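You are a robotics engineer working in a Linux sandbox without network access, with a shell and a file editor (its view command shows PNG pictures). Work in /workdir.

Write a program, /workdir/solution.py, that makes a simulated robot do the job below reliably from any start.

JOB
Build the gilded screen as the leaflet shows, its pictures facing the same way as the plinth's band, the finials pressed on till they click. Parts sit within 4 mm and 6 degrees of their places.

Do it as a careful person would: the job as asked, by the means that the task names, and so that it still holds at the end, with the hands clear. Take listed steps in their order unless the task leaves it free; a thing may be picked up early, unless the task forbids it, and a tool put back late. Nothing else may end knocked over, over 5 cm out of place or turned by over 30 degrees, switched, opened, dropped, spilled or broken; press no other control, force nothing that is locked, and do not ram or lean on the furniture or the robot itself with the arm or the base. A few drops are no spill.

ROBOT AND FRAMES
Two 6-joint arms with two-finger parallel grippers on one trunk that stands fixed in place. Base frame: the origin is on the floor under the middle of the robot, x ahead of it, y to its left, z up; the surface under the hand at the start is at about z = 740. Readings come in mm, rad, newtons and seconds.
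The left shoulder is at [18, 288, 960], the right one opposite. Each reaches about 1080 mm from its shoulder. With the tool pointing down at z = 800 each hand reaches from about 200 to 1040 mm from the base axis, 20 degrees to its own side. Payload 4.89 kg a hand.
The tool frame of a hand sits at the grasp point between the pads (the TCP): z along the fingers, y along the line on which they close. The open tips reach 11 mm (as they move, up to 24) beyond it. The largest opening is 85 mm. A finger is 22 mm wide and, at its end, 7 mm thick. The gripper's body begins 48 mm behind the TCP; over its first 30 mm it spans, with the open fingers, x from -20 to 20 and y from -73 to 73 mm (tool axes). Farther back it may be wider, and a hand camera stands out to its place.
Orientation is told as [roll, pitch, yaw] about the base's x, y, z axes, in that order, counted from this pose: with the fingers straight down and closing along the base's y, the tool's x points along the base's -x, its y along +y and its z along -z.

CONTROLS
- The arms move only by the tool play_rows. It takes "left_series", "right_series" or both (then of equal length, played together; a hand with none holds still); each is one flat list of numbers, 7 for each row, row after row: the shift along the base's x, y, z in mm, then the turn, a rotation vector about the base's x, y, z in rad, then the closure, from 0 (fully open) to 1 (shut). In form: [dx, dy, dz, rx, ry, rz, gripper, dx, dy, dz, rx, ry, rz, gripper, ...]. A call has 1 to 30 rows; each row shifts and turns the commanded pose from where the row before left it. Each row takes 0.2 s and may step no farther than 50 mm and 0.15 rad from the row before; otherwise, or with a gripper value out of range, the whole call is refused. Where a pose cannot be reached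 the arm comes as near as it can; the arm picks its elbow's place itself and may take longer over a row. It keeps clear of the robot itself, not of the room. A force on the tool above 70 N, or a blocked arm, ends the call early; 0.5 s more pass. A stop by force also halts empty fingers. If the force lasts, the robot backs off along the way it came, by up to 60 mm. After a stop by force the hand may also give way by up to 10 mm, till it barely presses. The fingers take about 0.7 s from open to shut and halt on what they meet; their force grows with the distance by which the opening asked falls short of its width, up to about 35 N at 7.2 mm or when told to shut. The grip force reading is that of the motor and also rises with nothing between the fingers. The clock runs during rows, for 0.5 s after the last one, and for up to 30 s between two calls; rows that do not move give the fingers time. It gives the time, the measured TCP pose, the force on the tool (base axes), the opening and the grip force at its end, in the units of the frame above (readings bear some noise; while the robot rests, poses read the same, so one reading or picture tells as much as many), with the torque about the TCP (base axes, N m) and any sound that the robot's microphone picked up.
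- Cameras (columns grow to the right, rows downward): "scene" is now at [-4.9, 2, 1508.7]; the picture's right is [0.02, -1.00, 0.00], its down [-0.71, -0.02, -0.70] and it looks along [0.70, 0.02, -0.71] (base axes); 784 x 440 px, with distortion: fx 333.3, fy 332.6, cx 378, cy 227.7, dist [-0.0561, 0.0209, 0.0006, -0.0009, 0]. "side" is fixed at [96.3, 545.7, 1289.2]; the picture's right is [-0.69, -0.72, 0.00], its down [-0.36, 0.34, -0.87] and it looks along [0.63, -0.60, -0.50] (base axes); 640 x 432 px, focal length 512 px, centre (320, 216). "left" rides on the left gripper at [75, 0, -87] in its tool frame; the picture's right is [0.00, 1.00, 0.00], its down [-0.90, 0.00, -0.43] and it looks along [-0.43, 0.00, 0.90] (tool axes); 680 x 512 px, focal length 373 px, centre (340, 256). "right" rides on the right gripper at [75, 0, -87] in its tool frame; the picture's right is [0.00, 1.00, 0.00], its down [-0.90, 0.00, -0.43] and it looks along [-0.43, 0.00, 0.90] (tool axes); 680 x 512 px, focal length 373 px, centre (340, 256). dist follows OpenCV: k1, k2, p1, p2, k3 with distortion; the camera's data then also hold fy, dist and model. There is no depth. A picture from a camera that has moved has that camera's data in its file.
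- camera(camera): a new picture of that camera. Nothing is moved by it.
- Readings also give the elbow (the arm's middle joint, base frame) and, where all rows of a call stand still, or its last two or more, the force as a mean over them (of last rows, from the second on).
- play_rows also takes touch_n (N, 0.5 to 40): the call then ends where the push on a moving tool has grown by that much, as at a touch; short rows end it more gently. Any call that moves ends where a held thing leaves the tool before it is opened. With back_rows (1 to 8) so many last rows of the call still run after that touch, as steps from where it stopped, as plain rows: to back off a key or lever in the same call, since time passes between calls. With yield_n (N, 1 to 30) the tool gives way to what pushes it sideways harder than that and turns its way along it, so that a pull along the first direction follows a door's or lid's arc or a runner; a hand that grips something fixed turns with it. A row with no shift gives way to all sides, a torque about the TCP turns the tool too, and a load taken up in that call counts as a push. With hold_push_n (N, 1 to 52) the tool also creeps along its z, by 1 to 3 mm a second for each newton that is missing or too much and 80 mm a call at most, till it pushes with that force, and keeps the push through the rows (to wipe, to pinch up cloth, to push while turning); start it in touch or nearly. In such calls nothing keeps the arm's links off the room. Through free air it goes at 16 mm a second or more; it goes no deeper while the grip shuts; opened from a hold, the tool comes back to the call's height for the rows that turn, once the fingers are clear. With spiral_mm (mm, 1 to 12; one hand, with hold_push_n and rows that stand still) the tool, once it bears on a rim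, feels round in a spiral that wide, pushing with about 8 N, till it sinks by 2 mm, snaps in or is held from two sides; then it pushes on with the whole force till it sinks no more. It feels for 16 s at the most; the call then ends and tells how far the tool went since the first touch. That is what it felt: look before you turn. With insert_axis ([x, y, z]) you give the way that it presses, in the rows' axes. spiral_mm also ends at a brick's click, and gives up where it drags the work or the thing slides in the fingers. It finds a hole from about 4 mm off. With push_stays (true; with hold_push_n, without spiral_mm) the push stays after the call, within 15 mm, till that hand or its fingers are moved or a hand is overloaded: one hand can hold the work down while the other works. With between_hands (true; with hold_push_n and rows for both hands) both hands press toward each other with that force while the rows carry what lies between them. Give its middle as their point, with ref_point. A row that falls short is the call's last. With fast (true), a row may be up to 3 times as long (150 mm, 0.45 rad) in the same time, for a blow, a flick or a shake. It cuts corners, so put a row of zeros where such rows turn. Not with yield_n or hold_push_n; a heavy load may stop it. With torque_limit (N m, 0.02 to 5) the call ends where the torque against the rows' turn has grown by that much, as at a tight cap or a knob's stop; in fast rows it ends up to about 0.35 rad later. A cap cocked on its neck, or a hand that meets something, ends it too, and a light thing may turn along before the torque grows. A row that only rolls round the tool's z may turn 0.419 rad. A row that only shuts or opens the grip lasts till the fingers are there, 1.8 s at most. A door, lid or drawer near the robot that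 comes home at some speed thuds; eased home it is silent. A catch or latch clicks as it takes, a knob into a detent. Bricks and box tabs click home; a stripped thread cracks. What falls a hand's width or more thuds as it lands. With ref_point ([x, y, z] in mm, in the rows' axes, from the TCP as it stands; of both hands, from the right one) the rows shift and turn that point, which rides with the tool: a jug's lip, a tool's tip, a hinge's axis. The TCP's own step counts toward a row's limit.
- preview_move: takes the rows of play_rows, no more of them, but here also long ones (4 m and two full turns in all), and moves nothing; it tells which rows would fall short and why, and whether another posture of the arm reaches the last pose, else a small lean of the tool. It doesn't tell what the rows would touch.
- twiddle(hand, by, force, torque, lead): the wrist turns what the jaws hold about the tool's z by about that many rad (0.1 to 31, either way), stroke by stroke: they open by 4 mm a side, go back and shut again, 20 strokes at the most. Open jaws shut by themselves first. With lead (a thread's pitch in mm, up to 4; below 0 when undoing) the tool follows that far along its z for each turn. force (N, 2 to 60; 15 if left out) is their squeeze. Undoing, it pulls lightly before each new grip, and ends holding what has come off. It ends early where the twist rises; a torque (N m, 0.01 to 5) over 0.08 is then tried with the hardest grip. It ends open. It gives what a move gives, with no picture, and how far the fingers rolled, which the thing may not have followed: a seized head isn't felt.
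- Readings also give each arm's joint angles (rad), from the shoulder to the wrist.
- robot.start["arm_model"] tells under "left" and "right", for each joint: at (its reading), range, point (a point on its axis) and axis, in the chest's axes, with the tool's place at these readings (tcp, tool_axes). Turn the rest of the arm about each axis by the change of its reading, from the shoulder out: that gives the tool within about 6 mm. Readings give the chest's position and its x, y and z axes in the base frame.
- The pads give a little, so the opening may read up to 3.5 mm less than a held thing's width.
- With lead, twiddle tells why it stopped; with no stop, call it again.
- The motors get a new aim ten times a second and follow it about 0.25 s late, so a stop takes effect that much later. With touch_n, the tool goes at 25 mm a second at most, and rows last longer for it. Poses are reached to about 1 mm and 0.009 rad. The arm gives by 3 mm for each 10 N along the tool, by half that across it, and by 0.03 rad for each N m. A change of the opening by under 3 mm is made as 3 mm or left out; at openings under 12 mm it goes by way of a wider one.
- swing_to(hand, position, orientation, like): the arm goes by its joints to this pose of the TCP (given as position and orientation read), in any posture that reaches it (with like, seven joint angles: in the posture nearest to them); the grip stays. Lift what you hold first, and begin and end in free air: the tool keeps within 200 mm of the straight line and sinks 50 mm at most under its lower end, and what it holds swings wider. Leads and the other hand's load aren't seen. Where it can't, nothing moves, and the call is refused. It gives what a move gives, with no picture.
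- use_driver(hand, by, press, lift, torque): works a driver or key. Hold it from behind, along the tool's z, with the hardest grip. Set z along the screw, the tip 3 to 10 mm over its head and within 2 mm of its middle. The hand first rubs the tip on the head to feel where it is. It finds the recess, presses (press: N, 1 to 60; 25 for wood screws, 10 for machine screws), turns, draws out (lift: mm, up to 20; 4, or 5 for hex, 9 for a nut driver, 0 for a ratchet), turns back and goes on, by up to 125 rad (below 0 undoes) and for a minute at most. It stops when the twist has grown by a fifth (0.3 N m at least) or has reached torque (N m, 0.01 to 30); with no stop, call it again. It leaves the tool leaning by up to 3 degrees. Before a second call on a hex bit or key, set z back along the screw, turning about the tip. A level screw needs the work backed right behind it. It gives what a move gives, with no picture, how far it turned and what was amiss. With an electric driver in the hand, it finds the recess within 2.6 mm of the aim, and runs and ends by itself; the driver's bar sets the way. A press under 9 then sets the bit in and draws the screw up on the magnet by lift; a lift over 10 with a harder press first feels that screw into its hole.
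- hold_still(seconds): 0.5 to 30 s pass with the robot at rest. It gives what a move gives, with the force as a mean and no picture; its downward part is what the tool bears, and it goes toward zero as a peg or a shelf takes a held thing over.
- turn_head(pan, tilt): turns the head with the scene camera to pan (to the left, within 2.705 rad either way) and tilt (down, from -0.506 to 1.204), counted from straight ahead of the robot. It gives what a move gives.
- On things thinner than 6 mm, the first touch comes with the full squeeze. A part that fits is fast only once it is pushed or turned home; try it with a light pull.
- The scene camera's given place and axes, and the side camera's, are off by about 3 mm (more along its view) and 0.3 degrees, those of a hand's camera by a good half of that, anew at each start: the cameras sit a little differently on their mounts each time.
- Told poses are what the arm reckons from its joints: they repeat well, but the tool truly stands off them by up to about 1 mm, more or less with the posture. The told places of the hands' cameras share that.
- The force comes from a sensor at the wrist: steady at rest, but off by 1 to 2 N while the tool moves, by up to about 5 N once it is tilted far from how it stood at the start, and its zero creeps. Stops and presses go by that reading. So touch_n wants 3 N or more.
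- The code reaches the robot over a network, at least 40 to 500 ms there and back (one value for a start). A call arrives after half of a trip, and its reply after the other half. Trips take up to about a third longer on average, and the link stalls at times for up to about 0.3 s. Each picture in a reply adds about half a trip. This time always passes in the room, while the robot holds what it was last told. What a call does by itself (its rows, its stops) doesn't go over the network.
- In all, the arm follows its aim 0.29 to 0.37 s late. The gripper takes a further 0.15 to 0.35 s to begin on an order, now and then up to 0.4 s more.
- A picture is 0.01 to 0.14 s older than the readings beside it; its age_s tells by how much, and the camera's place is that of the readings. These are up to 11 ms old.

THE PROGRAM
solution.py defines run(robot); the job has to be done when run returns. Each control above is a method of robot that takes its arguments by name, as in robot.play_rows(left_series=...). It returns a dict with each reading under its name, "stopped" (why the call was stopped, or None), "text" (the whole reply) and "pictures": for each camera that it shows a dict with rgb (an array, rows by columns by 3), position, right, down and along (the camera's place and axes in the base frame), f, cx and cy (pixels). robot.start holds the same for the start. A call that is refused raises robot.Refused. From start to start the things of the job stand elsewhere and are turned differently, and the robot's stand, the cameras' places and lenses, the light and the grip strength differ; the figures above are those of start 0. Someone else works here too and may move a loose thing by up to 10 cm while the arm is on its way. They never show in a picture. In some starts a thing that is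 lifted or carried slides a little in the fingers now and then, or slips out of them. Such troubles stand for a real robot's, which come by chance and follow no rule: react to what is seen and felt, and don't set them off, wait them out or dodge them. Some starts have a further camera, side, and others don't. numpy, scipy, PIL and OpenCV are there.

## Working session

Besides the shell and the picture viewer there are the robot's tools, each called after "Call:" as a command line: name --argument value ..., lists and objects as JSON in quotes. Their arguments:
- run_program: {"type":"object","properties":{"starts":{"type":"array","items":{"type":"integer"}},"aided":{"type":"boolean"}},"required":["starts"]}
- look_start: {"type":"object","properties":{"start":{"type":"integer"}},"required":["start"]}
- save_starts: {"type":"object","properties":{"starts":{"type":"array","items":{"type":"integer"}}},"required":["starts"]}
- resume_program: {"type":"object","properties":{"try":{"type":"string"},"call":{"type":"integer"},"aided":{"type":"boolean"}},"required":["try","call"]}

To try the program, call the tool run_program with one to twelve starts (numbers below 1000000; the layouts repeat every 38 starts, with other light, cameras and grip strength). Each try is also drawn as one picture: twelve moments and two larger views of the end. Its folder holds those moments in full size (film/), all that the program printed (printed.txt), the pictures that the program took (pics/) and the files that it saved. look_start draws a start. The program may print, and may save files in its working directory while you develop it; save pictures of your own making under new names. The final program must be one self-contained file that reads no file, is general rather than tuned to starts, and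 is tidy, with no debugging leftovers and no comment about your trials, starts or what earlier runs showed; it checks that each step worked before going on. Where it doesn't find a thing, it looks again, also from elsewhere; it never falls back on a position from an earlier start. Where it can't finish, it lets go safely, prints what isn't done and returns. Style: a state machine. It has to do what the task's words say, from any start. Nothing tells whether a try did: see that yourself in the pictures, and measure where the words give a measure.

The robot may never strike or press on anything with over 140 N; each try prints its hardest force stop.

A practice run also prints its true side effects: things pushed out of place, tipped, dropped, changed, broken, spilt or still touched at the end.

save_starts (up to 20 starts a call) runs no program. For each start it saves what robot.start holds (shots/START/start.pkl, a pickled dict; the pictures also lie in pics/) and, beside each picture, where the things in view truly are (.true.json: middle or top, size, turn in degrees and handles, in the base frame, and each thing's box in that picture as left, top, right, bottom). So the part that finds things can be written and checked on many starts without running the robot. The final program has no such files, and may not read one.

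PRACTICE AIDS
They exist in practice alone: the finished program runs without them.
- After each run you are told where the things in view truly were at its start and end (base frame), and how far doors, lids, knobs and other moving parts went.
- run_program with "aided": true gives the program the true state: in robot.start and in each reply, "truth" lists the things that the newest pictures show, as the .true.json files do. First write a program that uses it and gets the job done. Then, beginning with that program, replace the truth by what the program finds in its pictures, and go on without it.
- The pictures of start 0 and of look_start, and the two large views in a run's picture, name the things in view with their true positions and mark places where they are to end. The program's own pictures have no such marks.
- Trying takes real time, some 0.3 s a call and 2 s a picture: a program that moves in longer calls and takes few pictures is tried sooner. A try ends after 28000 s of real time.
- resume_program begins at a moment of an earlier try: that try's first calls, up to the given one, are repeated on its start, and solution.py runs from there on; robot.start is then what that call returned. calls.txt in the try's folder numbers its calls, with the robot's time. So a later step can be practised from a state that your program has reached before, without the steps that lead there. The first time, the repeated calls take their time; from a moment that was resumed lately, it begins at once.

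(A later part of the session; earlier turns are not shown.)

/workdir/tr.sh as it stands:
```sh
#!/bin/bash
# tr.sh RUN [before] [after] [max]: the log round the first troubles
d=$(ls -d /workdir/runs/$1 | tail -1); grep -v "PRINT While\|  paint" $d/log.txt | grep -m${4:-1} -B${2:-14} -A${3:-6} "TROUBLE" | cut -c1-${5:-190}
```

Call:
run_program --starts '[119,120,123,124,127,138,143,144,146,147,148,149]'

```text
start 119: the program ran to its end; ended at 1660 s after 657 calls; force stops 0; side effects: none; picture: runs/022_start119/film.png
truly, at the start (base frame, mm): grooved post middle [694.0, 365.0, 848.0], turned -90.0 degrees; grooved post middle [694.0, 310.0, 848.0], turned -90.0 degrees; grooved post middle [694.0, 255.0, 848.0], turned -90.0 degrees; grooved post middle [694.0, 200.0, 848.0], turned -90.0 degrees; short green panel middle [654.0, -340.0, 776.0], turned -90.0 degrees; gilded rail middle [743.0, 416.0, 757.0], turned 107.0 degrees; short green panel middle [599.0, -240.0, 776.0], turned -90.0 degrees; gilded rail middle [599.0, 232.0, 760.0], turned -49.0 degrees; short green panel middle [599.0, -340.0, 776.0], turned -90.0 degrees; gilded rail middle [522.0, 341.0, 760.0], turned 144.0 degrees; lily panel middle [709.0, -340.0, 792.0], turned -90.0 degrees; olive panel middle [654.0, -240.0, 792.0], turned -90.0 degrees; star panel middle [709.0, -240.0, 792.0], turned -90.0 degrees; top beam middle [447.0, -18.0, 761.0], turned -95.0 degrees; sun crest middle [539.0, -340.0, 789.0], turned -90.0 degrees; acorn finial middle [533.0, 119.0, 762.0], turned 115.0 degrees
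truly, at the end (base frame, mm): grooved post middle [614.0, -36.0, 852.0], turned -89.0 degrees; grooved post middle [614.0, 46.0, 852.0], turned -91.0 degrees; grooved post middle [614.0, 128.0, 852.0], turned -90.0 degrees; grooved post middle [614.0, -118.0, 852.0], turned -91.0 degrees; short green panel middle [614.0, -77.0, 802.0], turned -90.0 degrees; gilded rail middle [614.0, 87.0, 830.0], turned 90.0 degrees; short green panel middle [613.0, 5.0, 802.0], turned -90.0 degrees; gilded rail middle [614.0, 5.0, 830.0], turned -90.0 degrees; short green panel middle [614.0, 87.0, 802.0], turned -90.0 degrees; gilded rail middle [614.0, -76.0, 830.0], turned -90.0 degrees; lily panel middle [614.0, 86.0, 874.0], turned -91.0 degrees; olive panel middle [613.0, 5.0, 874.0], turned -89.0 degrees; star panel middle [615.0, -77.0, 874.0], turned -90.0 degrees; top beam middle [614.0, 5.0, 921.0], turned 90.0 degrees; sun crest middle [614.0, 5.0, 951.0], turned -90.0 degrees; acorn finial middle [614.0, 128.0, 948.0], turned 170.0 degrees
built 19 calls 657 t 1660 real 2658 cpu 315 MB 333 CAR:cres

start 120: the program ran to its end; ended at 1572 s after 642 calls; force stops 0; side effects: none; picture: runs/022_start120/film.png
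truly, at the start (base frame, mm): grooved post middle [744.0, 315.0, 848.0], turned -90.0 degrees; grooved post middle [744.0, 260.0, 848.0], turned -90.0 degrees; grooved post middle [744.0, 205.0, 848.0], turned -90.0 degrees; grooved post middle [744.0, 150.0, 848.0], turned -90.0 degrees; short green panel middle [704.0, -390.0, 776.0], turned -90.0 degrees; gilded rail middle [581.0, 294.0, 760.0], turned -114.0 degrees; short green panel middle [649.0, -290.0, 776.0], turned -90.0 degrees; gilded rail middle [826.0, 330.0, 754.0], turned -10.0 degrees; short green panel middle [649.0, -390.0, 776.0], turned -90.0 degrees; gilded rail middle [664.0, 214.0, 760.0], turned -146.0 degrees; lily panel middle [759.0, -390.0, 792.0], turned -90.0 degrees; olive panel middle [704.0, -290.0, 792.0], turned -90.0 degrees; star panel middle [759.0, -290.0, 792.0], turned -90.0 degrees; top beam middle [472.0, 54.0, 749.0], turned -90.0 degrees; sun crest middle [589.0, -390.0, 789.0], turned -90.0 degrees; acorn finial middle [532.0, 299.0, 762.0], turned 18.0 degrees
truly, at the end (base frame, mm): grooved post middle [664.0, -86.0, 852.0], turned -90.0 degrees; grooved post middle [664.0, -168.0, 852.0], turned -89.0 degrees; grooved post middle [664.0, -4.0, 852.0], turned -90.0 degrees; grooved post middle [664.0, 78.0, 852.0], turned -89.0 degrees; short green panel middle [664.0, -126.0, 802.0], turned -89.0 degrees; gilded rail middle [664.0, 37.0, 830.0], turned 90.0 degrees; short green panel middle [665.0, -46.0, 802.0], turned -90.0 degrees; gilded rail middle [664.0, -126.0, 830.0], turned -90.0 degrees; short green panel middle [664.0, 36.0, 802.0], turned -90.0 degrees; gilded rail middle [665.0, -45.0, 830.0], turned -90.0 degrees; lily panel middle [664.0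, 37.0, 874.0], turned -90.0 degrees; olive panel middle [665.0, -46.0, 874.0], turned -90.0 degrees; star panel middle [664.0, -127.0, 874.0], turned -90.0 degrees; top beam middle [664.0, -46.0, 921.0], turned 90.0 degrees; sun crest middle [664.0, -45.0, 951.0], turned -90.0 degrees; acorn finial middle [664.0, -86.0, 948.0], turned 152.0 degrees
built 19 calls 642 t 1572 real 2480 cpu 306 MB 325 APP:fini

start 123: the program ran to its end; ended at 2580 s after 937 calls; force stops 0; side effects: none; picture: runs/022_start123/film.png
truly, at the start (base frame, mm): grooved post middle [644.0, 465.0, 848.0], turned -90.0 degrees; grooved post middle [644.0, 410.0, 848.0], turned -90.0 degrees; grooved post middle [644.0, 355.0, 848.0], turned -90.0 degrees; grooved post middle [644.0, 300.0, 848.0], turned -90.0 degrees; short green panel middle [604.0, -240.0, 776.0], turned -90.0 degrees; gilded rail middle [681.0, 381.0, 760.0], turned 82.0 degrees; short green panel middle [549.0, -140.0, 776.0], turned -90.0 degrees; gilded rail middle [499.0, 332.0, 760.0], turned 22.0 degrees; short green panel middle [549.0, -240.0, 776.0], turned -90.0 degrees; gilded rail middle [503.0, 401.0, 760.0], turned -107.0 degrees; lily panel middle [659.0, -240.0, 792.0], turned -90.0 degrees; olive panel middle [604.0, -140.0, 792.0], turned -90.0 degrees; star panel middle [659.0, -140.0, 792.0], turned -90.0 degrees; top beam middle [429.0, 131.0, 761.0], turned 97.0 degrees; sun crest middle [489.0, -240.0, 789.0], turned -90.0 degrees; acorn finial middle [403.0, 535.0, 750.0], turned 112.0 degrees
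truly, at the end (base frame, mm): grooved post middle [568.0, -18.0, 852.0], turned 90.0 degrees; grooved post middle [566.0, 228.0, 852.0], turned -90.0 degrees; grooved post middle [567.0, 64.0, 852.0], turned -89.0 degrees; grooved post middle [410.0, -123.0, 763.0], turned 8.0 degrees; short green panel middle [568.0, 22.0, 802.0], turned -89.0 degrees; gilded rail middle [565.0, 187.0, 830.0], turned 86.0 degrees; short green panel middle [568.0, 108.0, 802.0], turned -91.0 degrees; gilded rail middle [568.0, 105.0, 830.0], turned -92.0 degrees; short green panel middle [568.0, 176.0, 802.0], turned -89.0 degrees; gilded rail middle [568.0, 22.0, 830.0], turned -90.0 degrees; lily panel middle [566.0, 186.0, 874.0], turned -90.0 degrees; olive panel middle [568.0, 105.0, 874.0], turned -90.0 degrees; star panel middle [568.0, 22.0, 874.0], turned -89.0 degrees; top beam middle [567.0, 105.0, 921.0], turned -90.0 degrees; sun crest middle [567.0, 105.0, 951.0], turned -89.0 degrees; acorn finial middle [566.0, 228.0, 948.0], turned -113.0 degrees
built 19 calls 937 t 2580 real 3795 cpu 605 MB 342 GRA:post GRA:beam

start 124: the program ran to its end; ended at 1237 s after 489 calls; force stops 1, the hardest at 76 N; side effects: screen post2 on the floor; screen post4 on the floor; screen finial2 on the floor; picture: runs/022_start124/film.png
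truly, at the start (base frame, mm): grooved post middle [844.0, 365.0, 848.0], turned -90.0 degrees; grooved post middle [844.0, 310.0, 848.0], turned -90.0 degrees; grooved post middle [844.0, 255.0, 848.0], turned -90.0 degrees; grooved post middle [844.0, 200.0, 848.0], turned -90.0 degrees; short green panel middle [804.0, -340.0, 776.0], turned -90.0 degrees; gilded rail middle [761.0, 222.0, 760.0], turned 81.0 degrees; short green panel middle [749.0, -240.0, 776.0], turned -90.0 degrees; gilded rail middle [913.0, 353.0, 749.0], turned 92.0 degrees; short green panel middle [749.0, -340.0, 776.0], turned -90.0 degrees; gilded rail middle [754.0, 369.0, 760.0], turned 70.0 degrees; lily panel middle [859.0, -340.0, 792.0], turned -90.0 degrees; olive panel middle [804.0, -240.0, 792.0], turned -90.0 degrees; star panel middle [859.0, -240.0, 792.0], turned -90.0 degrees; top beam middle [637.0, 5.0, 761.0], turned -90.0 degrees; sun crest middle [689.0, -340.0, 789.0], turned -90.0 degrees; acorn finial middle [636.0, 322.0, 763.0], turned -170.0 degrees
truly, at the end (base frame, mm): grooved post middle [615.0, -28.0, 857.0], turned 95.0 degrees; grooved post middle [298.0, 69.0, 11.0], turned 165.0 degrees; grooved post middle [609.0, 54.0, 855.0], turned 94.0 degrees; grooved post middle [218.0, -157.0, 11.0], turned -36.0 degrees; short green panel middle [777.0, -288.0, 776.0], turned -72.0 degrees; gilded rail middle [560.0, 232.0, 760.0], turned 99.0 degrees; short green panel middle [693.0, -210.0, 776.0], turned -72.0 degrees; gilded rail middle [913.0, 353.0, 749.0], turned 92.0 degrees; short green panel middle [725.0, -305.0, 776.0], turned -72.0 degrees; gilded rail middle [508.0, 370.0, 760.0], turned 88.0 degrees; lily panel middle [829.0, -271.0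, 792.0], turned -72.0 degrees; olive panel middle [745.0, -193.0, 792.0], turned -72.0 degrees; star panel middle [798.0, -176.0, 792.0], turned -72.0 degrees; top beam middle [510.0, -13.0, 761.0], turned -71.0 degrees; sun crest middle [668.0, -324.0, 789.0], turned -72.0 degrees; acorn finial middle [410.0, 304.0, 763.0], turned 119.0 degrees
built 3 calls 489 t 1236 real 2224 cpu 405 MB 352 GRA:post SUR: INS:post

start 127: the program ran to its end; ended at 1639 s after 654 calls; force stops 0; side effects: none; picture: runs/022_start127/film.png
truly, at the start (base frame, mm): grooved post middle [644.0, 365.0, 848.0], turned -90.0 degrees; grooved post middle [644.0, 310.0, 848.0], turned -90.0 degrees; grooved post middle [644.0, 255.0, 848.0], turned -90.0 degrees; grooved post middle [644.0, 200.0, 848.0], turned -90.0 degrees; short green panel middle [604.0, -340.0, 776.0], turned -90.0 degrees; gilded rail middle [544.0, 364.0, 760.0], turned -32.0 degrees; short green panel middle [549.0, -240.0, 776.0], turned -90.0 degrees; gilded rail middle [493.0, 268.0, 760.0], turned -11.0 degrees; short green panel middle [549.0, -340.0, 776.0], turned -90.0 degrees; gilded rail middle [631.0, 429.0, 749.0], turned -167.0 degrees; lily panel middle [659.0, -340.0, 792.0], turned -90.0 degrees; olive panel middle [604.0, -240.0, 792.0], turned -90.0 degrees; star panel middle [659.0, -240.0, 792.0], turned -90.0 degrees; top beam middle [379.0, -153.0, 758.0], turned -80.0 degrees; sun crest middle [489.0, -340.0, 789.0], turned -90.0 degrees; acorn finial middle [411.0, 103.0, 763.0], turned -140.0 degrees
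truly, at the end (base frame, mm): grooved post middle [564.0, -36.0, 852.0], turned -90.0 degrees; grooved post middle [564.0, -118.0, 852.0], turned -90.0 degrees; grooved post middle [564.0, 46.0, 852.0], turned -89.0 degrees; grooved post middle [564.0, 128.0, 852.0], turned -90.0 degrees; short green panel middle [564.0, -78.0, 802.0], turned -90.0 degrees; gilded rail middle [564.0, 5.0, 830.0], turned -90.0 degrees; short green panel middle [564.0, 6.0, 802.0], turned -90.0 degrees; gilded rail middle [564.0, -77.0, 830.0], turned -90.0 degrees; short green panel middle [564.0, 87.0, 802.0], turned -90.0 degrees; gilded rail middle [564.0, 88.0, 830.0], turned -90.0 degrees; lily panel middle [563.0, 87.0, 874.0], turned -90.0 degrees; olive panel middle [564.0, 5.0, 874.0], turned -90.0 degrees; star panel middle [563.0, -77.0, 874.0], turned -90.0 degrees; top beam middle [564.0, 5.0, 921.0], turned -90.0 degrees; sun crest middle [564.0, 4.0, 951.0], turned -90.0 degrees; acorn finial middle [564.0, 128.0, 948.0], turned -159.0 degrees
built 19 calls 654 t 1639 real 2860 cpu 402 MB 320

start 138: the program ran to its end; ended at 1763 s after 653 calls; force stops 0; side effects: none; picture: runs/022_start138/film.png
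truly, at the start (base frame, mm): grooved post middle [794.0, 315.0, 848.0], turned -90.0 degrees; grooved post middle [794.0, 260.0, 848.0], turned -90.0 degrees; grooved post middle [794.0, 205.0, 848.0], turned -90.0 degrees; grooved post middle [794.0, 150.0, 848.0], turned -90.0 degrees; short green panel middle [754.0, -390.0, 776.0], turned -90.0 degrees; gilded rail middle [746.0, 378.0, 748.0], turned 18.0 degrees; short green panel middle [699.0, -290.0, 776.0], turned -90.0 degrees; gilded rail middle [706.0, 170.0, 760.0], turned 29.0 degrees; short green panel middle [699.0, -390.0, 776.0], turned -90.0 degrees; gilded rail middle [637.0, 200.0, 760.0], turned 97.0 degrees; lily panel middle [809.0, -390.0, 792.0], turned -90.0 degrees; olive panel middle [754.0, -290.0, 792.0], turned -90.0 degrees; star panel middle [809.0, -290.0, 792.0], turned -90.0 degrees; top beam middle [587.0, -45.0, 761.0], turned -90.0 degrees; sun crest middle [639.0, -390.0, 789.0], turned -90.0 degrees; acorn finial middle [626.0, 21.0, 763.0], turned -6.0 degrees
truly, at the end (base frame, mm): grooved post middle [714.0, 78.0, 852.0], turned -90.0 degrees; grooved post middle [714.0, -4.0, 852.0], turned -90.0 degrees; grooved post middle [714.0, -85.0, 852.0], turned -90.0 degrees; grooved post middle [714.0, -168.0, 852.0], turned 90.0 degrees; short green panel middle [713.0, -127.0, 802.0], turned -90.0 degrees; gilded rail middle [714.0, 38.0, 830.0], turned -90.0 degrees; short green panel middle [714.0, -44.0, 802.0], turned -90.0 degrees; gilded rail middle [714.0, -44.0, 830.0], turned -90.0 degrees; short green panel middle [714.0, 37.0, 802.0], turned -90.0 degrees; gilded rail middle [713.0, -127.0, 830.0], turned 90.0 degrees; lily panel middle [714.0, 37.0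, 874.0], turned -90.0 degrees; olive panel middle [713.0, -44.0, 874.0], turned -90.0 degrees; star panel middle [714.0, -126.0, 874.0], turned -90.0 degrees; top beam middle [714.0, -45.0, 921.0], turned -90.0 degrees; sun crest middle [714.0, -45.0, 951.0], turned -91.0 degrees; acorn finial middle [714.0, -4.0, 948.0], turned -145.0 degrees
built 19 calls 653 t 1763 real 2727 cpu 348 MB 333

start 143: the program ran to its end; ended at 1817 s after 733 calls; force stops 0; side effects: none; picture: runs/022_start143/film.png
truly, at the start (base frame, mm): grooved post middle [794.0, 315.0, 848.0], turned -90.0 degrees; grooved post middle [794.0, 260.0, 848.0], turned -90.0 degrees; grooved post middle [794.0, 205.0, 848.0], turned -90.0 degrees; grooved post middle [794.0, 150.0, 848.0], turned -90.0 degrees; short green panel middle [754.0, -390.0, 776.0], turned -90.0 degrees; gilded rail middle [732.0, 379.0, 748.0], turned 180.0 degrees; short green panel middle [699.0, -290.0, 776.0], turned -90.0 degrees; gilded rail middle [655.0, 208.0, 760.0], turned 175.0 degrees; short green panel middle [699.0, -390.0, 776.0], turned -90.0 degrees; gilded rail middle [840.0, 272.0, 760.0], turned 103.0 degrees; lily panel middle [809.0, -390.0, 792.0], turned -90.0 degrees; olive panel middle [754.0, -290.0, 792.0], turned -90.0 degrees; star panel middle [809.0, -290.0, 792.0], turned -90.0 degrees; top beam middle [547.0, 53.0, 761.0], turned -109.0 degrees; sun crest middle [639.0, -390.0, 789.0], turned -90.0 degrees; acorn finial middle [593.0, 339.0, 762.0], turned -98.0 degrees
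truly, at the end (base frame, mm): grooved post middle [714.0, 78.0, 852.0], turned -91.0 degrees; grooved post middle [714.0, -4.0, 852.0], turned -89.0 degrees; grooved post middle [714.0, -86.0, 852.0], turned -90.0 degrees; grooved post middle [714.0, -168.0, 852.0], turned 90.0 degrees; short green panel middle [714.0, -44.0, 802.0], turned -90.0 degrees; gilded rail middle [714.0, 38.0, 830.0], turned 90.0 degrees; short green panel middle [714.0, -128.0, 802.0], turned -90.0 degrees; gilded rail middle [714.0, -127.0, 830.0], turned -90.0 degrees; short green panel middle [714.0, 38.0, 802.0], turned -90.0 degrees; gilded rail middle [714.0, -45.0, 830.0], turned -89.0 degrees; lily panel middle [713.0, 37.0, 874.0], turned -90.0 degrees; olive panel middle [715.0, -44.0, 874.0], turned -90.0 degrees; star panel middle [715.0, -127.0, 874.0], turned -90.0 degrees; top beam middle [714.0, -45.0, 921.0], turned -90.0 degrees; sun crest middle [714.0, -45.0, 951.0], turned -91.0 degrees; acorn finial middle [714.0, -168.0, 948.0], turned -154.0 degrees
built 19 calls 733 t 1817 real 3226 cpu 538 MB 332 GRA:rail GRA:rail GRA:rail GRA:rail GRA:rail GRA:rail GRA:rail

start 144: the program ran to its end; ended at 1777 s after 688 calls; force stops 0; side effects: none; picture: runs/022_start144/film.png
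truly, at the start (base frame, mm): grooved post middle [744.0, 415.0, 848.0], turned -90.0 degrees; grooved post middle [744.0, 360.0, 848.0], turned -90.0 degrees; grooved post middle [744.0, 305.0, 848.0], turned -90.0 degrees; grooved post middle [744.0, 250.0, 848.0], turned -90.0 degrees; short green panel middle [704.0, -290.0, 776.0], turned -90.0 degrees; gilded rail middle [563.0, 279.0, 760.0], turned -110.0 degrees; short green panel middle [649.0, -190.0, 776.0], turned -90.0 degrees; gilded rail middle [626.0, 313.0, 760.0], turned 47.0 degrees; short green panel middle [649.0, -290.0, 776.0], turned -90.0 degrees; gilded rail middle [591.0, 432.0, 760.0], turned -58.0 degrees; lily panel middle [759.0, -290.0, 792.0], turned -90.0 degrees; olive panel middle [704.0, -190.0, 792.0], turned -90.0 degrees; star panel middle [759.0, -190.0, 792.0], turned -90.0 degrees; top beam middle [523.0, -32.0, 761.0], turned 102.0 degrees; sun crest middle [589.0, -290.0, 789.0], turned -90.0 degrees; acorn finial middle [468.0, 432.0, 750.0], turned -164.0 degrees
truly, at the end (base frame, mm): grooved post middle [664.0, -68.0, 852.0], turned -90.0 degrees; grooved post middle [664.0, 14.0, 852.0], turned -89.0 degrees; grooved post middle [664.0, 96.0, 852.0], turned -91.0 degrees; grooved post middle [664.0, 178.0, 852.0], turned 89.0 degrees; short green panel middle [664.0, -28.0, 802.0], turned -90.0 degrees; gilded rail middle [665.0, 55.0, 830.0], turned 90.0 degrees; short green panel middle [664.0, 54.0, 802.0], turned -90.0 degrees; gilded rail middle [665.0, 137.0, 830.0], turned 90.0 degrees; short green panel middle [664.0, 137.0, 802.0], turned -90.0 degrees; gilded rail middle [665.0, -28.0, 830.0], turned -90.0 degrees; lily panel middle [664.0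, 137.0, 874.0], turned -90.0 degrees; olive panel middle [664.0, 54.0, 874.0], turned -90.0 degrees; star panel middle [665.0, -28.0, 874.0], turned -90.0 degrees; top beam middle [665.0, 55.0, 921.0], turned 90.0 degrees; sun crest middle [665.0, 55.0, 951.0], turned -91.0 degrees; acorn finial middle [664.0, 178.0, 948.0], turned 81.0 degrees
built 19 calls 688 t 1776 real 2744 cpu 347 MB 332

start 146: the program ran to its end; ended at 286 s after 79 calls; force stops 8, the hardest at 94 N; side effects: none; picture: runs/022_start146/film.png
truly, at the start (base frame, mm): grooved post middle [744.0, 315.0, 848.0], turned -90.0 degrees; grooved post middle [744.0, 260.0, 848.0], turned -90.0 degrees; grooved post middle [744.0, 205.0, 848.0], turned -90.0 degrees; grooved post middle [744.0, 150.0, 848.0], turned -90.0 degrees; short green panel middle [704.0, -390.0, 776.0], turned -90.0 degrees; gilded rail middle [843.0, 269.0, 748.0], turned -123.0 degrees; short green panel middle [649.0, -290.0, 776.0], turned -90.0 degrees; gilded rail middle [678.0, 166.0, 760.0], turned -42.0 degrees; short green panel middle [649.0, -390.0, 776.0], turned -90.0 degrees; gilded rail middle [615.0, 352.0, 760.0], turned 151.0 degrees; lily panel middle [759.0, -390.0, 792.0], turned -90.0 degrees; olive panel middle [704.0, -290.0, 792.0], turned -90.0 degrees; star panel middle [759.0, -290.0, 792.0], turned -90.0 degrees; top beam middle [525.0, -212.0, 761.0], turned 83.0 degrees; sun crest middle [589.0, -390.0, 789.0], turned -90.0 degrees; acorn finial middle [496.0, 185.0, 763.0], turned 12.0 degrees
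truly, at the end (base frame, mm): grooved post middle [619.0, 299.0, 848.0], turned -81.0 degrees; grooved post middle [603.0, 242.0, 857.0], turned -81.0 degrees; grooved post middle [637.0, 191.0, 848.0], turned -81.0 degrees; grooved post middle [646.0, 136.0, 848.0], turned -81.0 degrees; short green panel middle [694.0, -403.0, 776.0], turned -81.0 degrees; gilded rail middle [843.0, 269.0, 748.0], turned -123.0 degrees; short green panel middle [624.0, -313.0, 776.0], turned -81.0 degrees; gilded rail middle [579.0, 141.0, 760.0], turned -33.0 degrees; short green panel middle [640.0, -412.0, 776.0], turned -81.0 degrees; gilded rail middle [486.0, 314.0, 760.0], turned 161.0 degrees; lily panel middle [749.0, -394.0, 792.0], turned -81.0 degrees; olive panel middle [678.0, -304.0, 792.0], turned -81.0 degrees; star panel middle [732.0, -295.0, 792.0], turned -81.0 degrees; top beam middle [489.0, -257.0, 761.0], turned 93.0 degrees; sun crest middle [581.0, -422.0, 789.0], turned -81.0 degrees; acorn finial middle [398.0, 126.0, 762.0], turned -56.0 degrees
built 0 calls 79 t 286 real 826 cpu 158 MB 336 GRA:post SET:post SET:post SET:post SET:post SET:post SET:post SET:post SET:post SET:post SET:post SET:post

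start 147: the program ran to its end; ended at 1655 s after 656 calls; force stops 0; side effects: none; picture: runs/022_start147/film.png
truly, at the start (base frame, mm): grooved post middle [744.0, 365.0, 848.0], turned -90.0 degrees; grooved post middle [744.0, 310.0, 848.0], turned -90.0 degrees; grooved post middle [744.0, 255.0, 848.0], turned -90.0 degrees; grooved post middle [744.0, 200.0, 848.0], turned -90.0 degrees; short green panel middle [704.0, -340.0, 776.0], turned -90.0 degrees; gilded rail middle [830.0, 296.0, 748.0], turned -154.0 degrees; short green panel middle [649.0, -240.0, 776.0], turned -90.0 degrees; gilded rail middle [588.0, 344.0, 760.0], turned -176.0 degrees; short green panel middle [649.0, -340.0, 776.0], turned -90.0 degrees; gilded rail middle [608.0, 197.0, 760.0], turned -156.0 degrees; lily panel middle [759.0, -340.0, 792.0], turned -90.0 degrees; olive panel middle [704.0, -240.0, 792.0], turned -90.0 degrees; star panel middle [759.0, -240.0, 792.0], turned -90.0 degrees; top beam middle [509.0, -57.0, 761.0], turned 79.0 degrees; sun crest middle [589.0, -340.0, 789.0], turned -90.0 degrees; acorn finial middle [467.0, 383.0, 750.0], turned 113.0 degrees
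truly, at the end (base frame, mm): grooved post middle [664.0, -36.0, 852.0], turned 90.0 degrees; grooved post middle [664.0, -118.0, 852.0], turned -90.0 degrees; grooved post middle [664.0, 128.0, 852.0], turned -90.0 degrees; grooved post middle [664.0, 46.0, 852.0], turned -90.0 degrees; short green panel middle [664.0, -76.0, 802.0], turned -90.0 degrees; gilded rail middle [664.0, 6.0, 830.0], turned 90.0 degrees; short green panel middle [664.0, 6.0, 802.0], turned -90.0 degrees; gilded rail middle [664.0, -76.0, 830.0], turned -90.0 degrees; short green panel middle [663.0, 87.0, 802.0], turned -90.0 degrees; gilded rail middle [664.0, 88.0, 830.0], turned 90.0 degrees; lily panel middle [664.0, 88.0, 874.0], turned -90.0 degrees; olive panel middle [664.0, 6.0, 874.0], turned -90.0 degrees; star panel middle [664.0, -76.0, 874.0], turned -90.0 degrees; top beam middle [664.0, 5.0, 921.0], turned -90.0 degrees; sun crest middle [664.0, 6.0, 951.0], turned -89.0 degrees; acorn finial middle [664.0, -36.0, 948.0], turned 152.0 degrees
built 19 calls 656 t 1655 real 2500 cpu 327 MB 336

start 148: the program ran to its end; ended at 1847 s after 677 calls; force stops 0; side effects: none; picture: runs/022_start148/film.png
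truly, at the start (base frame, mm): grooved post middle [844.0, 365.0, 848.0], turned -90.0 degrees; grooved post middle [844.0, 310.0, 848.0], turned -90.0 degrees; grooved post middle [844.0, 255.0, 848.0], turned -90.0 degrees; grooved post middle [844.0, 200.0, 848.0], turned -90.0 degrees; short green panel middle [804.0, -340.0, 776.0], turned -90.0 degrees; gilded rail middle [848.0, 419.0, 755.0], turned 22.0 degrees; short green panel middle [749.0, -240.0, 776.0], turned -90.0 degrees; gilded rail middle [720.0, 251.0, 760.0], turned 119.0 degrees; short green panel middle [749.0, -340.0, 776.0], turned -90.0 degrees; gilded rail middle [718.0, 430.0, 748.0], turned 7.0 degrees; lily panel middle [859.0, -340.0, 792.0], turned -90.0 degrees; olive panel middle [804.0, -240.0, 792.0], turned -90.0 degrees; star panel middle [859.0, -240.0, 792.0], turned -90.0 degrees; top beam middle [629.0, -132.0, 761.0], turned 81.0 degrees; sun crest middle [689.0, -340.0, 789.0], turned -90.0 degrees; acorn finial middle [576.0, 191.0, 750.0], turned -173.0 degrees
truly, at the end (base frame, mm): grooved post middle [764.0, -36.0, 852.0], turned -90.0 degrees; grooved post middle [764.0, 46.0, 852.0], turned -90.0 degrees; grooved post middle [764.0, 128.0, 852.0], turned -90.0 degrees; grooved post middle [764.0, -118.0, 852.0], turned 90.0 degrees; short green panel middle [763.0, -76.0, 802.0], turned -90.0 degrees; gilded rail middle [764.0, 5.0, 830.0], turned -90.0 degrees; short green panel middle [764.0, 6.0, 802.0], turned -90.0 degrees; gilded rail middle [764.0, -76.0, 830.0], turned 89.0 degrees; short green panel middle [764.0, 88.0, 802.0], turned -90.0 degrees; gilded rail middle [764.0, 87.0, 830.0], turned -90.0 degrees; lily panel middle [763.0, 87.0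, 874.0], turned -90.0 degrees; olive panel middle [763.0, 5.0, 874.0], turned -90.0 degrees; star panel middle [764.0, -77.0, 874.0], turned -91.0 degrees; top beam middle [763.0, 6.0, 921.0], turned 90.0 degrees; sun crest middle [763.0, 6.0, 951.0], turned -90.0 degrees; acorn finial middle [763.0, 128.0, 948.0], turned 167.0 degrees
built 19 calls 677 t 1847 real 3135 cpu 512 MB 325

start 149: the program ran to its end; ended at 1566 s after 650 calls; force stops 0; side effects: none; picture: runs/022_start149/film.png
truly, at the start (base frame, mm): grooved post middle [694.0, 265.0, 848.0], turned -90.0 degrees; grooved post middle [694.0, 210.0, 848.0], turned -90.0 degrees; grooved post middle [694.0, 155.0, 848.0], turned -90.0 degrees; grooved post middle [694.0, 100.0, 848.0], turned -90.0 degrees; short green panel middle [654.0, -440.0, 776.0], turned -90.0 degrees; gilded rail middle [508.0, 102.0, 760.0], turned 170.0 degrees; short green panel middle [599.0, -340.0, 776.0], turned -90.0 degrees; gilded rail middle [617.0, 115.0, 760.0], turned 94.0 degrees; short green panel middle [599.0, -440.0, 776.0], turned -90.0 degrees; gilded rail middle [733.0, 321.0, 748.0], turned 166.0 degrees; lily panel middle [709.0, -440.0, 792.0], turned -90.0 degrees; olive panel middle [654.0, -340.0, 792.0], turned -90.0 degrees; star panel middle [709.0, -340.0, 792.0], turned -90.0 degrees; top beam middle [459.0, -362.0, 761.0], turned -107.0 degrees; sun crest middle [539.0, -440.0, 789.0], turned -90.0 degrees; acorn finial middle [536.0, -20.0, 762.0], turned 27.0 degrees
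truly, at the end (base frame, mm): grooved post middle [614.0, 28.0, 852.0], turned -91.0 degrees; grooved post middle [614.0, -54.0, 852.0], turned -89.0 degrees; grooved post middle [614.0, -218.0, 852.0], turned -90.0 degrees; grooved post middle [614.0, -136.0, 852.0], turned -91.0 degrees; short green panel middle [615.0, -177.0, 802.0], turned -90.0 degrees; gilded rail middle [615.0, -95.0, 830.0], turned 90.0 degrees; short green panel middle [614.0, -95.0, 802.0], turned -90.0 degrees; gilded rail middle [614.0, -177.0, 830.0], turned -90.0 degrees; short green panel middle [614.0, -13.0, 802.0], turned -90.0 degrees; gilded rail middle [614.0, -13.0, 830.0], turned -90.0 degrees; lily panel middle [613.0, -13.0, 874.0], turned -90.0 degrees; olive panel middle [614.0, -95.0, 874.0], turned -90.0 degrees; star panel middle [614.0, -177.0, 874.0], turned -91.0 degrees; top beam middle [614.0, -94.0, 921.0], turned 90.0 degrees; sun crest middle [614.0, -94.0, 951.0], turned -91.0 degrees; acorn finial middle [614.0, -54.0, 948.0], turned -146.0 degrees
built 19 calls 650 t 1566 real 2513 cpu 351 MB 329 APP:fini
```

```bash
cd /workdir; for s in 146 124 123; do echo == $s; ./tr.sh 022_start$s 13 12 1 200; done
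```

```text
== 146
   #49 camera {'camera': 'left'}
  follow post True q 0.67 [2.7 -0.4 -2.6 -0.0 -0.0 0.4]
   #50 l 2 rows [0.0 0.0 0.0]  -> [657.7 209.5 897.0] F [2.4 2.4 -1.9] w 43.9  
   #51 l 3 rows [0.0 0.0 40.0]  -> [657.9 209.7 937.5] F [3.1 2.1 -2.3] w 43.9  
   #52 l 10 rows [88.0 51.0 45.0]  -> [745.7 261.2 982.1] F [-0.3 -0.3 -0.4] w 43.9  
   #53 l 2 rows [0.0 -1.0 -39.0]  -> [745.8 260.1 943.0] F [-0.1 0.1 0.0] w 43.9  
   #54 camera {'camera': 'left'}
  follow post True q 0.5 [-3.3 -1.1 1.2 0.0 -0.0 -1.3]
GRASP call 54 t 132.5 real 331
   #55 l 2 rows [-3.0 -1.0 1.0]  -> [743.0 259.1 944.1] F [0.2 0.5 -0.4] w 43.9  
   #56 l 13 rows [0.0 0.0 -35.0] {'touch_n': 5} -> [743.2 259.0 909.9] F [0.2 -0.4 -0.3] w 43.9  
   #57 l 2 rows [0.0 0.0 0.0]  -> [743.2 259.0 909.9] F [0.3 -0.2 0.0] w 22.1  
   #58 l 7 rows [0.0 0.0 40.0]  -> [742.7 258.8 944.4] F [0.6 0.0 -1.0] w 7.9 stopped in row 6 (left hand): the held thing left the tool 
  TROUBLE the left hand fell short of its goal: stopped in row 6 (left hand): the held thing left the tool; the commanded pose is now the measured one
RECOVER call 58 t 143.4 real 342
REPLAN call 58 t 143.4 real 342
SET_DOWN call 58 t 143.4 real 356
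   #59 l 14 rows [-169.0 -24.0 -22.0]  -> [579.2 237.6 939.0] F [7.2 5.3 34.2] w 7.9  
  TROUBLE the left hand fell short of its goal: None
RECOVER call 59 t 157.0 real 380
REPLAN call 59 t 157.0 real 380
SET_DOWN call 59 t 157.0 real 392
   #60 l 2 rows [-6.0 -2.0 -16.0]  -> [570.1 235.0 937.0] F [-9.5 5.3 67.9] w 8.9  
  TROUBLE the left hand fell short of its goal: None
RECOVER call 60 t 167.9 real 416
SET_DOWN call 60 t 167.9 real 416
== 124
   #79 camera {'camera': 'left'}
  follow post True q 0.76 [0.5 0.2 -0.9 -0.0 0.0 -2.3]
   #80 l 2 rows [0.0 0.0 0.0]  -> [757.7 204.3 895.0] F [-4.4 -0.9 2.0] w 44.2  
   #81 l 3 rows [0.0 0.0 40.0]  -> [757.7 204.3 934.8] F [-4.6 -1.0 1.9] w 44.2  
   #82 l 10 rows [87.0 51.0 48.0]  -> [845.0 255.4 982.5] F [-0.1 -0.8 0.8] w 44.2  
   #83 l 3 rows [0.0 0.0 -40.0]  -> [844.8 255.4 943.0] F [0.4 -0.3 0.7] w 44.2  
   #84 camera {'camera': 'left'}
  follow post True q 0.59 [-2.9 -0.6 0.5 0.0 -0.0 -0.5]
GRASP call 84 t 209.9 real 434
   #85 l 2 rows [-3.0 -1.0 0.0]  -> [842.3 254.2 942.7] F [0.2 -0.6 1.1] w 44.2  
   #86 l 13 rows [0.0 0.0 -35.0] {'touch_n': 5} -> [842.6 254.1 907.9] F [0.1 -0.3 0.5] w 44.2  
   #87 l 2 rows [0.0 0.0 0.0]  -> [842.6 254.1 908.0] F [-0.1 -0.1 0.7] w 22.1  
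   #88 l 7 rows [0.0 0.0 40.0]  -> [842.5 254.0 947.9] F [-0.2 -0.4 1.5] w 8.0 stopped in row 7 (left hand): the held thing left the tool 
  TROUBLE the left hand fell short of its goal: stopped in row 7 (left hand): the held thing left the tool; the commanded pose is now the measured one
RECOVER call 88 t 220.1 real 444
REPLAN call 88 t 220.1 real 444
SET_DOWN call 88 t 220.1 real 462
   #89 l 14 rows [-170.0 -9.0 -25.0]  -> [675.7 245.3 932.9] F [7.1 -0.1 18.8] w 7.7  {'heard': 'thud, thud, thud'}
   #90 l 30 rows [-3.0 0.0 -42.0] {'touch_n': 4} -> [675.7 245.5 932.9] F [5.0 -0.2 0.5] w 7.7 stopped in row 3 (left hand): touch 
   #91 l 2 rows [0.0 0.0 0.0]  -> [675.8 245.6 932.9] F [0.1 -0.7 0.2] w 16.3  
   #92 l 17 rows [-1.1 0.2 72.0] {'touch_n': 8} -> [671.2 245.1 1004.9] F [0.4 -0.8 0.4] w 16.3  
  PRINT Looking for the post again.
SEARCH call 92 t 240.4 real 500
   #93 l 12 rows [-231.0 345.0 95.0]  -> [440.5 590.4 1099.4] F [0.1 -0.5 0.7] w 16.3  
   #94 l 2 rows [0.0 0.0 0.0]  -> [440.6 590.4 1099.3] F [-0.2 -0.7 0.4] w 85.1  
   #95 l 11 rows [189.0 -298.0 -164.0]  -> [629.7 291.7 935.3] F [-0.2 -0.7 0.7] w 85.1  
== 123
   #47 l 11 rows [145.0 -291.0 -160.0]  -> [584.8 299.1 940.4] F [0.3 -0.1 1.6] w 85.2  
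   #48 camera {'camera': 'left'}
  follow post True q 0.77 [-0.2 0.7 0.3 0.0 0.1 -0.1]
   #49 l 2 rows [0.0 0.0 0.0]  -> [584.8 299.3 940.3] F [0.3 -0.2 1.5] w 43.9  
   #50 l 15 rows [59.0 1.0 45.0]  -> [643.9 300.5 984.8] F [-0.1 0.1 0.0] w 43.9  
   #51 l 3 rows [0.0 0.0 -40.0]  -> [643.5 300.8 945.0] F [0.4 0.1 0.3] w 43.9  
   #52 camera {'camera': 'left'}
  follow post True q 0.63 [-1.5 0.9 0.2 -0.0 0.0 0.5]
GRASP call 52 t 123.5 real 314
   #53 l 2 rows [-1.0 0.0 0.0]  -> [642.8 300.5 945.2] F [0.7 -0.3 -0.1] w 43.9  
   #54 l 13 rows [0.0 1.0 -35.0] {'touch_n': 5} -> [642.5 301.3 910.1] F [0.4 0.0 0.5] w 43.9  
   #55 l 2 rows [0.0 0.0 0.0]  -> [642.8 301.6 909.6] F [0.2 0.4 0.3] w 22.0  
   #56 l 7 rows [0.0 0.0 40.0]  -> [642.5 301.6 946.4] F [0.5 0.0 -1.5] w 8.1 stopped in row 6 (left hand): the held thing left the tool 
  TROUBLE the left hand fell short of its goal: stopped in row 6 (left hand): the held thing left the tool; the commanded pose is now the measured one
RECOVER call 56 t 132.9 real 322
REPLAN call 56 t 132.9 real 322
SET_DOWN call 56 t 132.9 real 347
   #57 l 14 rows [-226.0 -373.0 5.0]  -> [416.4 -71.7 951.8] F [0.3 0.8 -0.3] w 7.5  
   #58 l 3 rows [17.0 -23.0 -29.0]  -> [433.4 -94.5 922.5] F [0.4 0.0 -0.2] w 7.5  
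   #59 l 23 rows [0.0 0.0 -32.0] {'touch_n': 4} -> [433.6 -94.8 918.5] F [0.3 0.1 0.8] w 7.5 stopped in row 6 (left hand): touch 
   #60 l 2 rows [0.0 0.0 0.0]  -> [433.6 -94.8 918.5] F [0.4 -0.1 0.5] w 16.4  
   #61 l 17 rows [0.1 -0.3 72.0] {'touch_n': 8} -> [433.1 -94.8 990.3] F [0.6 0.0 -0.4] w 16.4  
  PRINT Looking for the post again.
SEARCH call 61 t 158.0 real 380
   #62 l 19 rows [7.0 685.0 110.0]  -> [440.6 591.4 1100.1] F [0.4 -0.1 0.1] w 16.4  
   #63 l 2 rows [-1.0 -1.0 0.0]  -> [439.6 589.9 1100.3] F [0.8 -0.3 -0.4] w 16.4  
```

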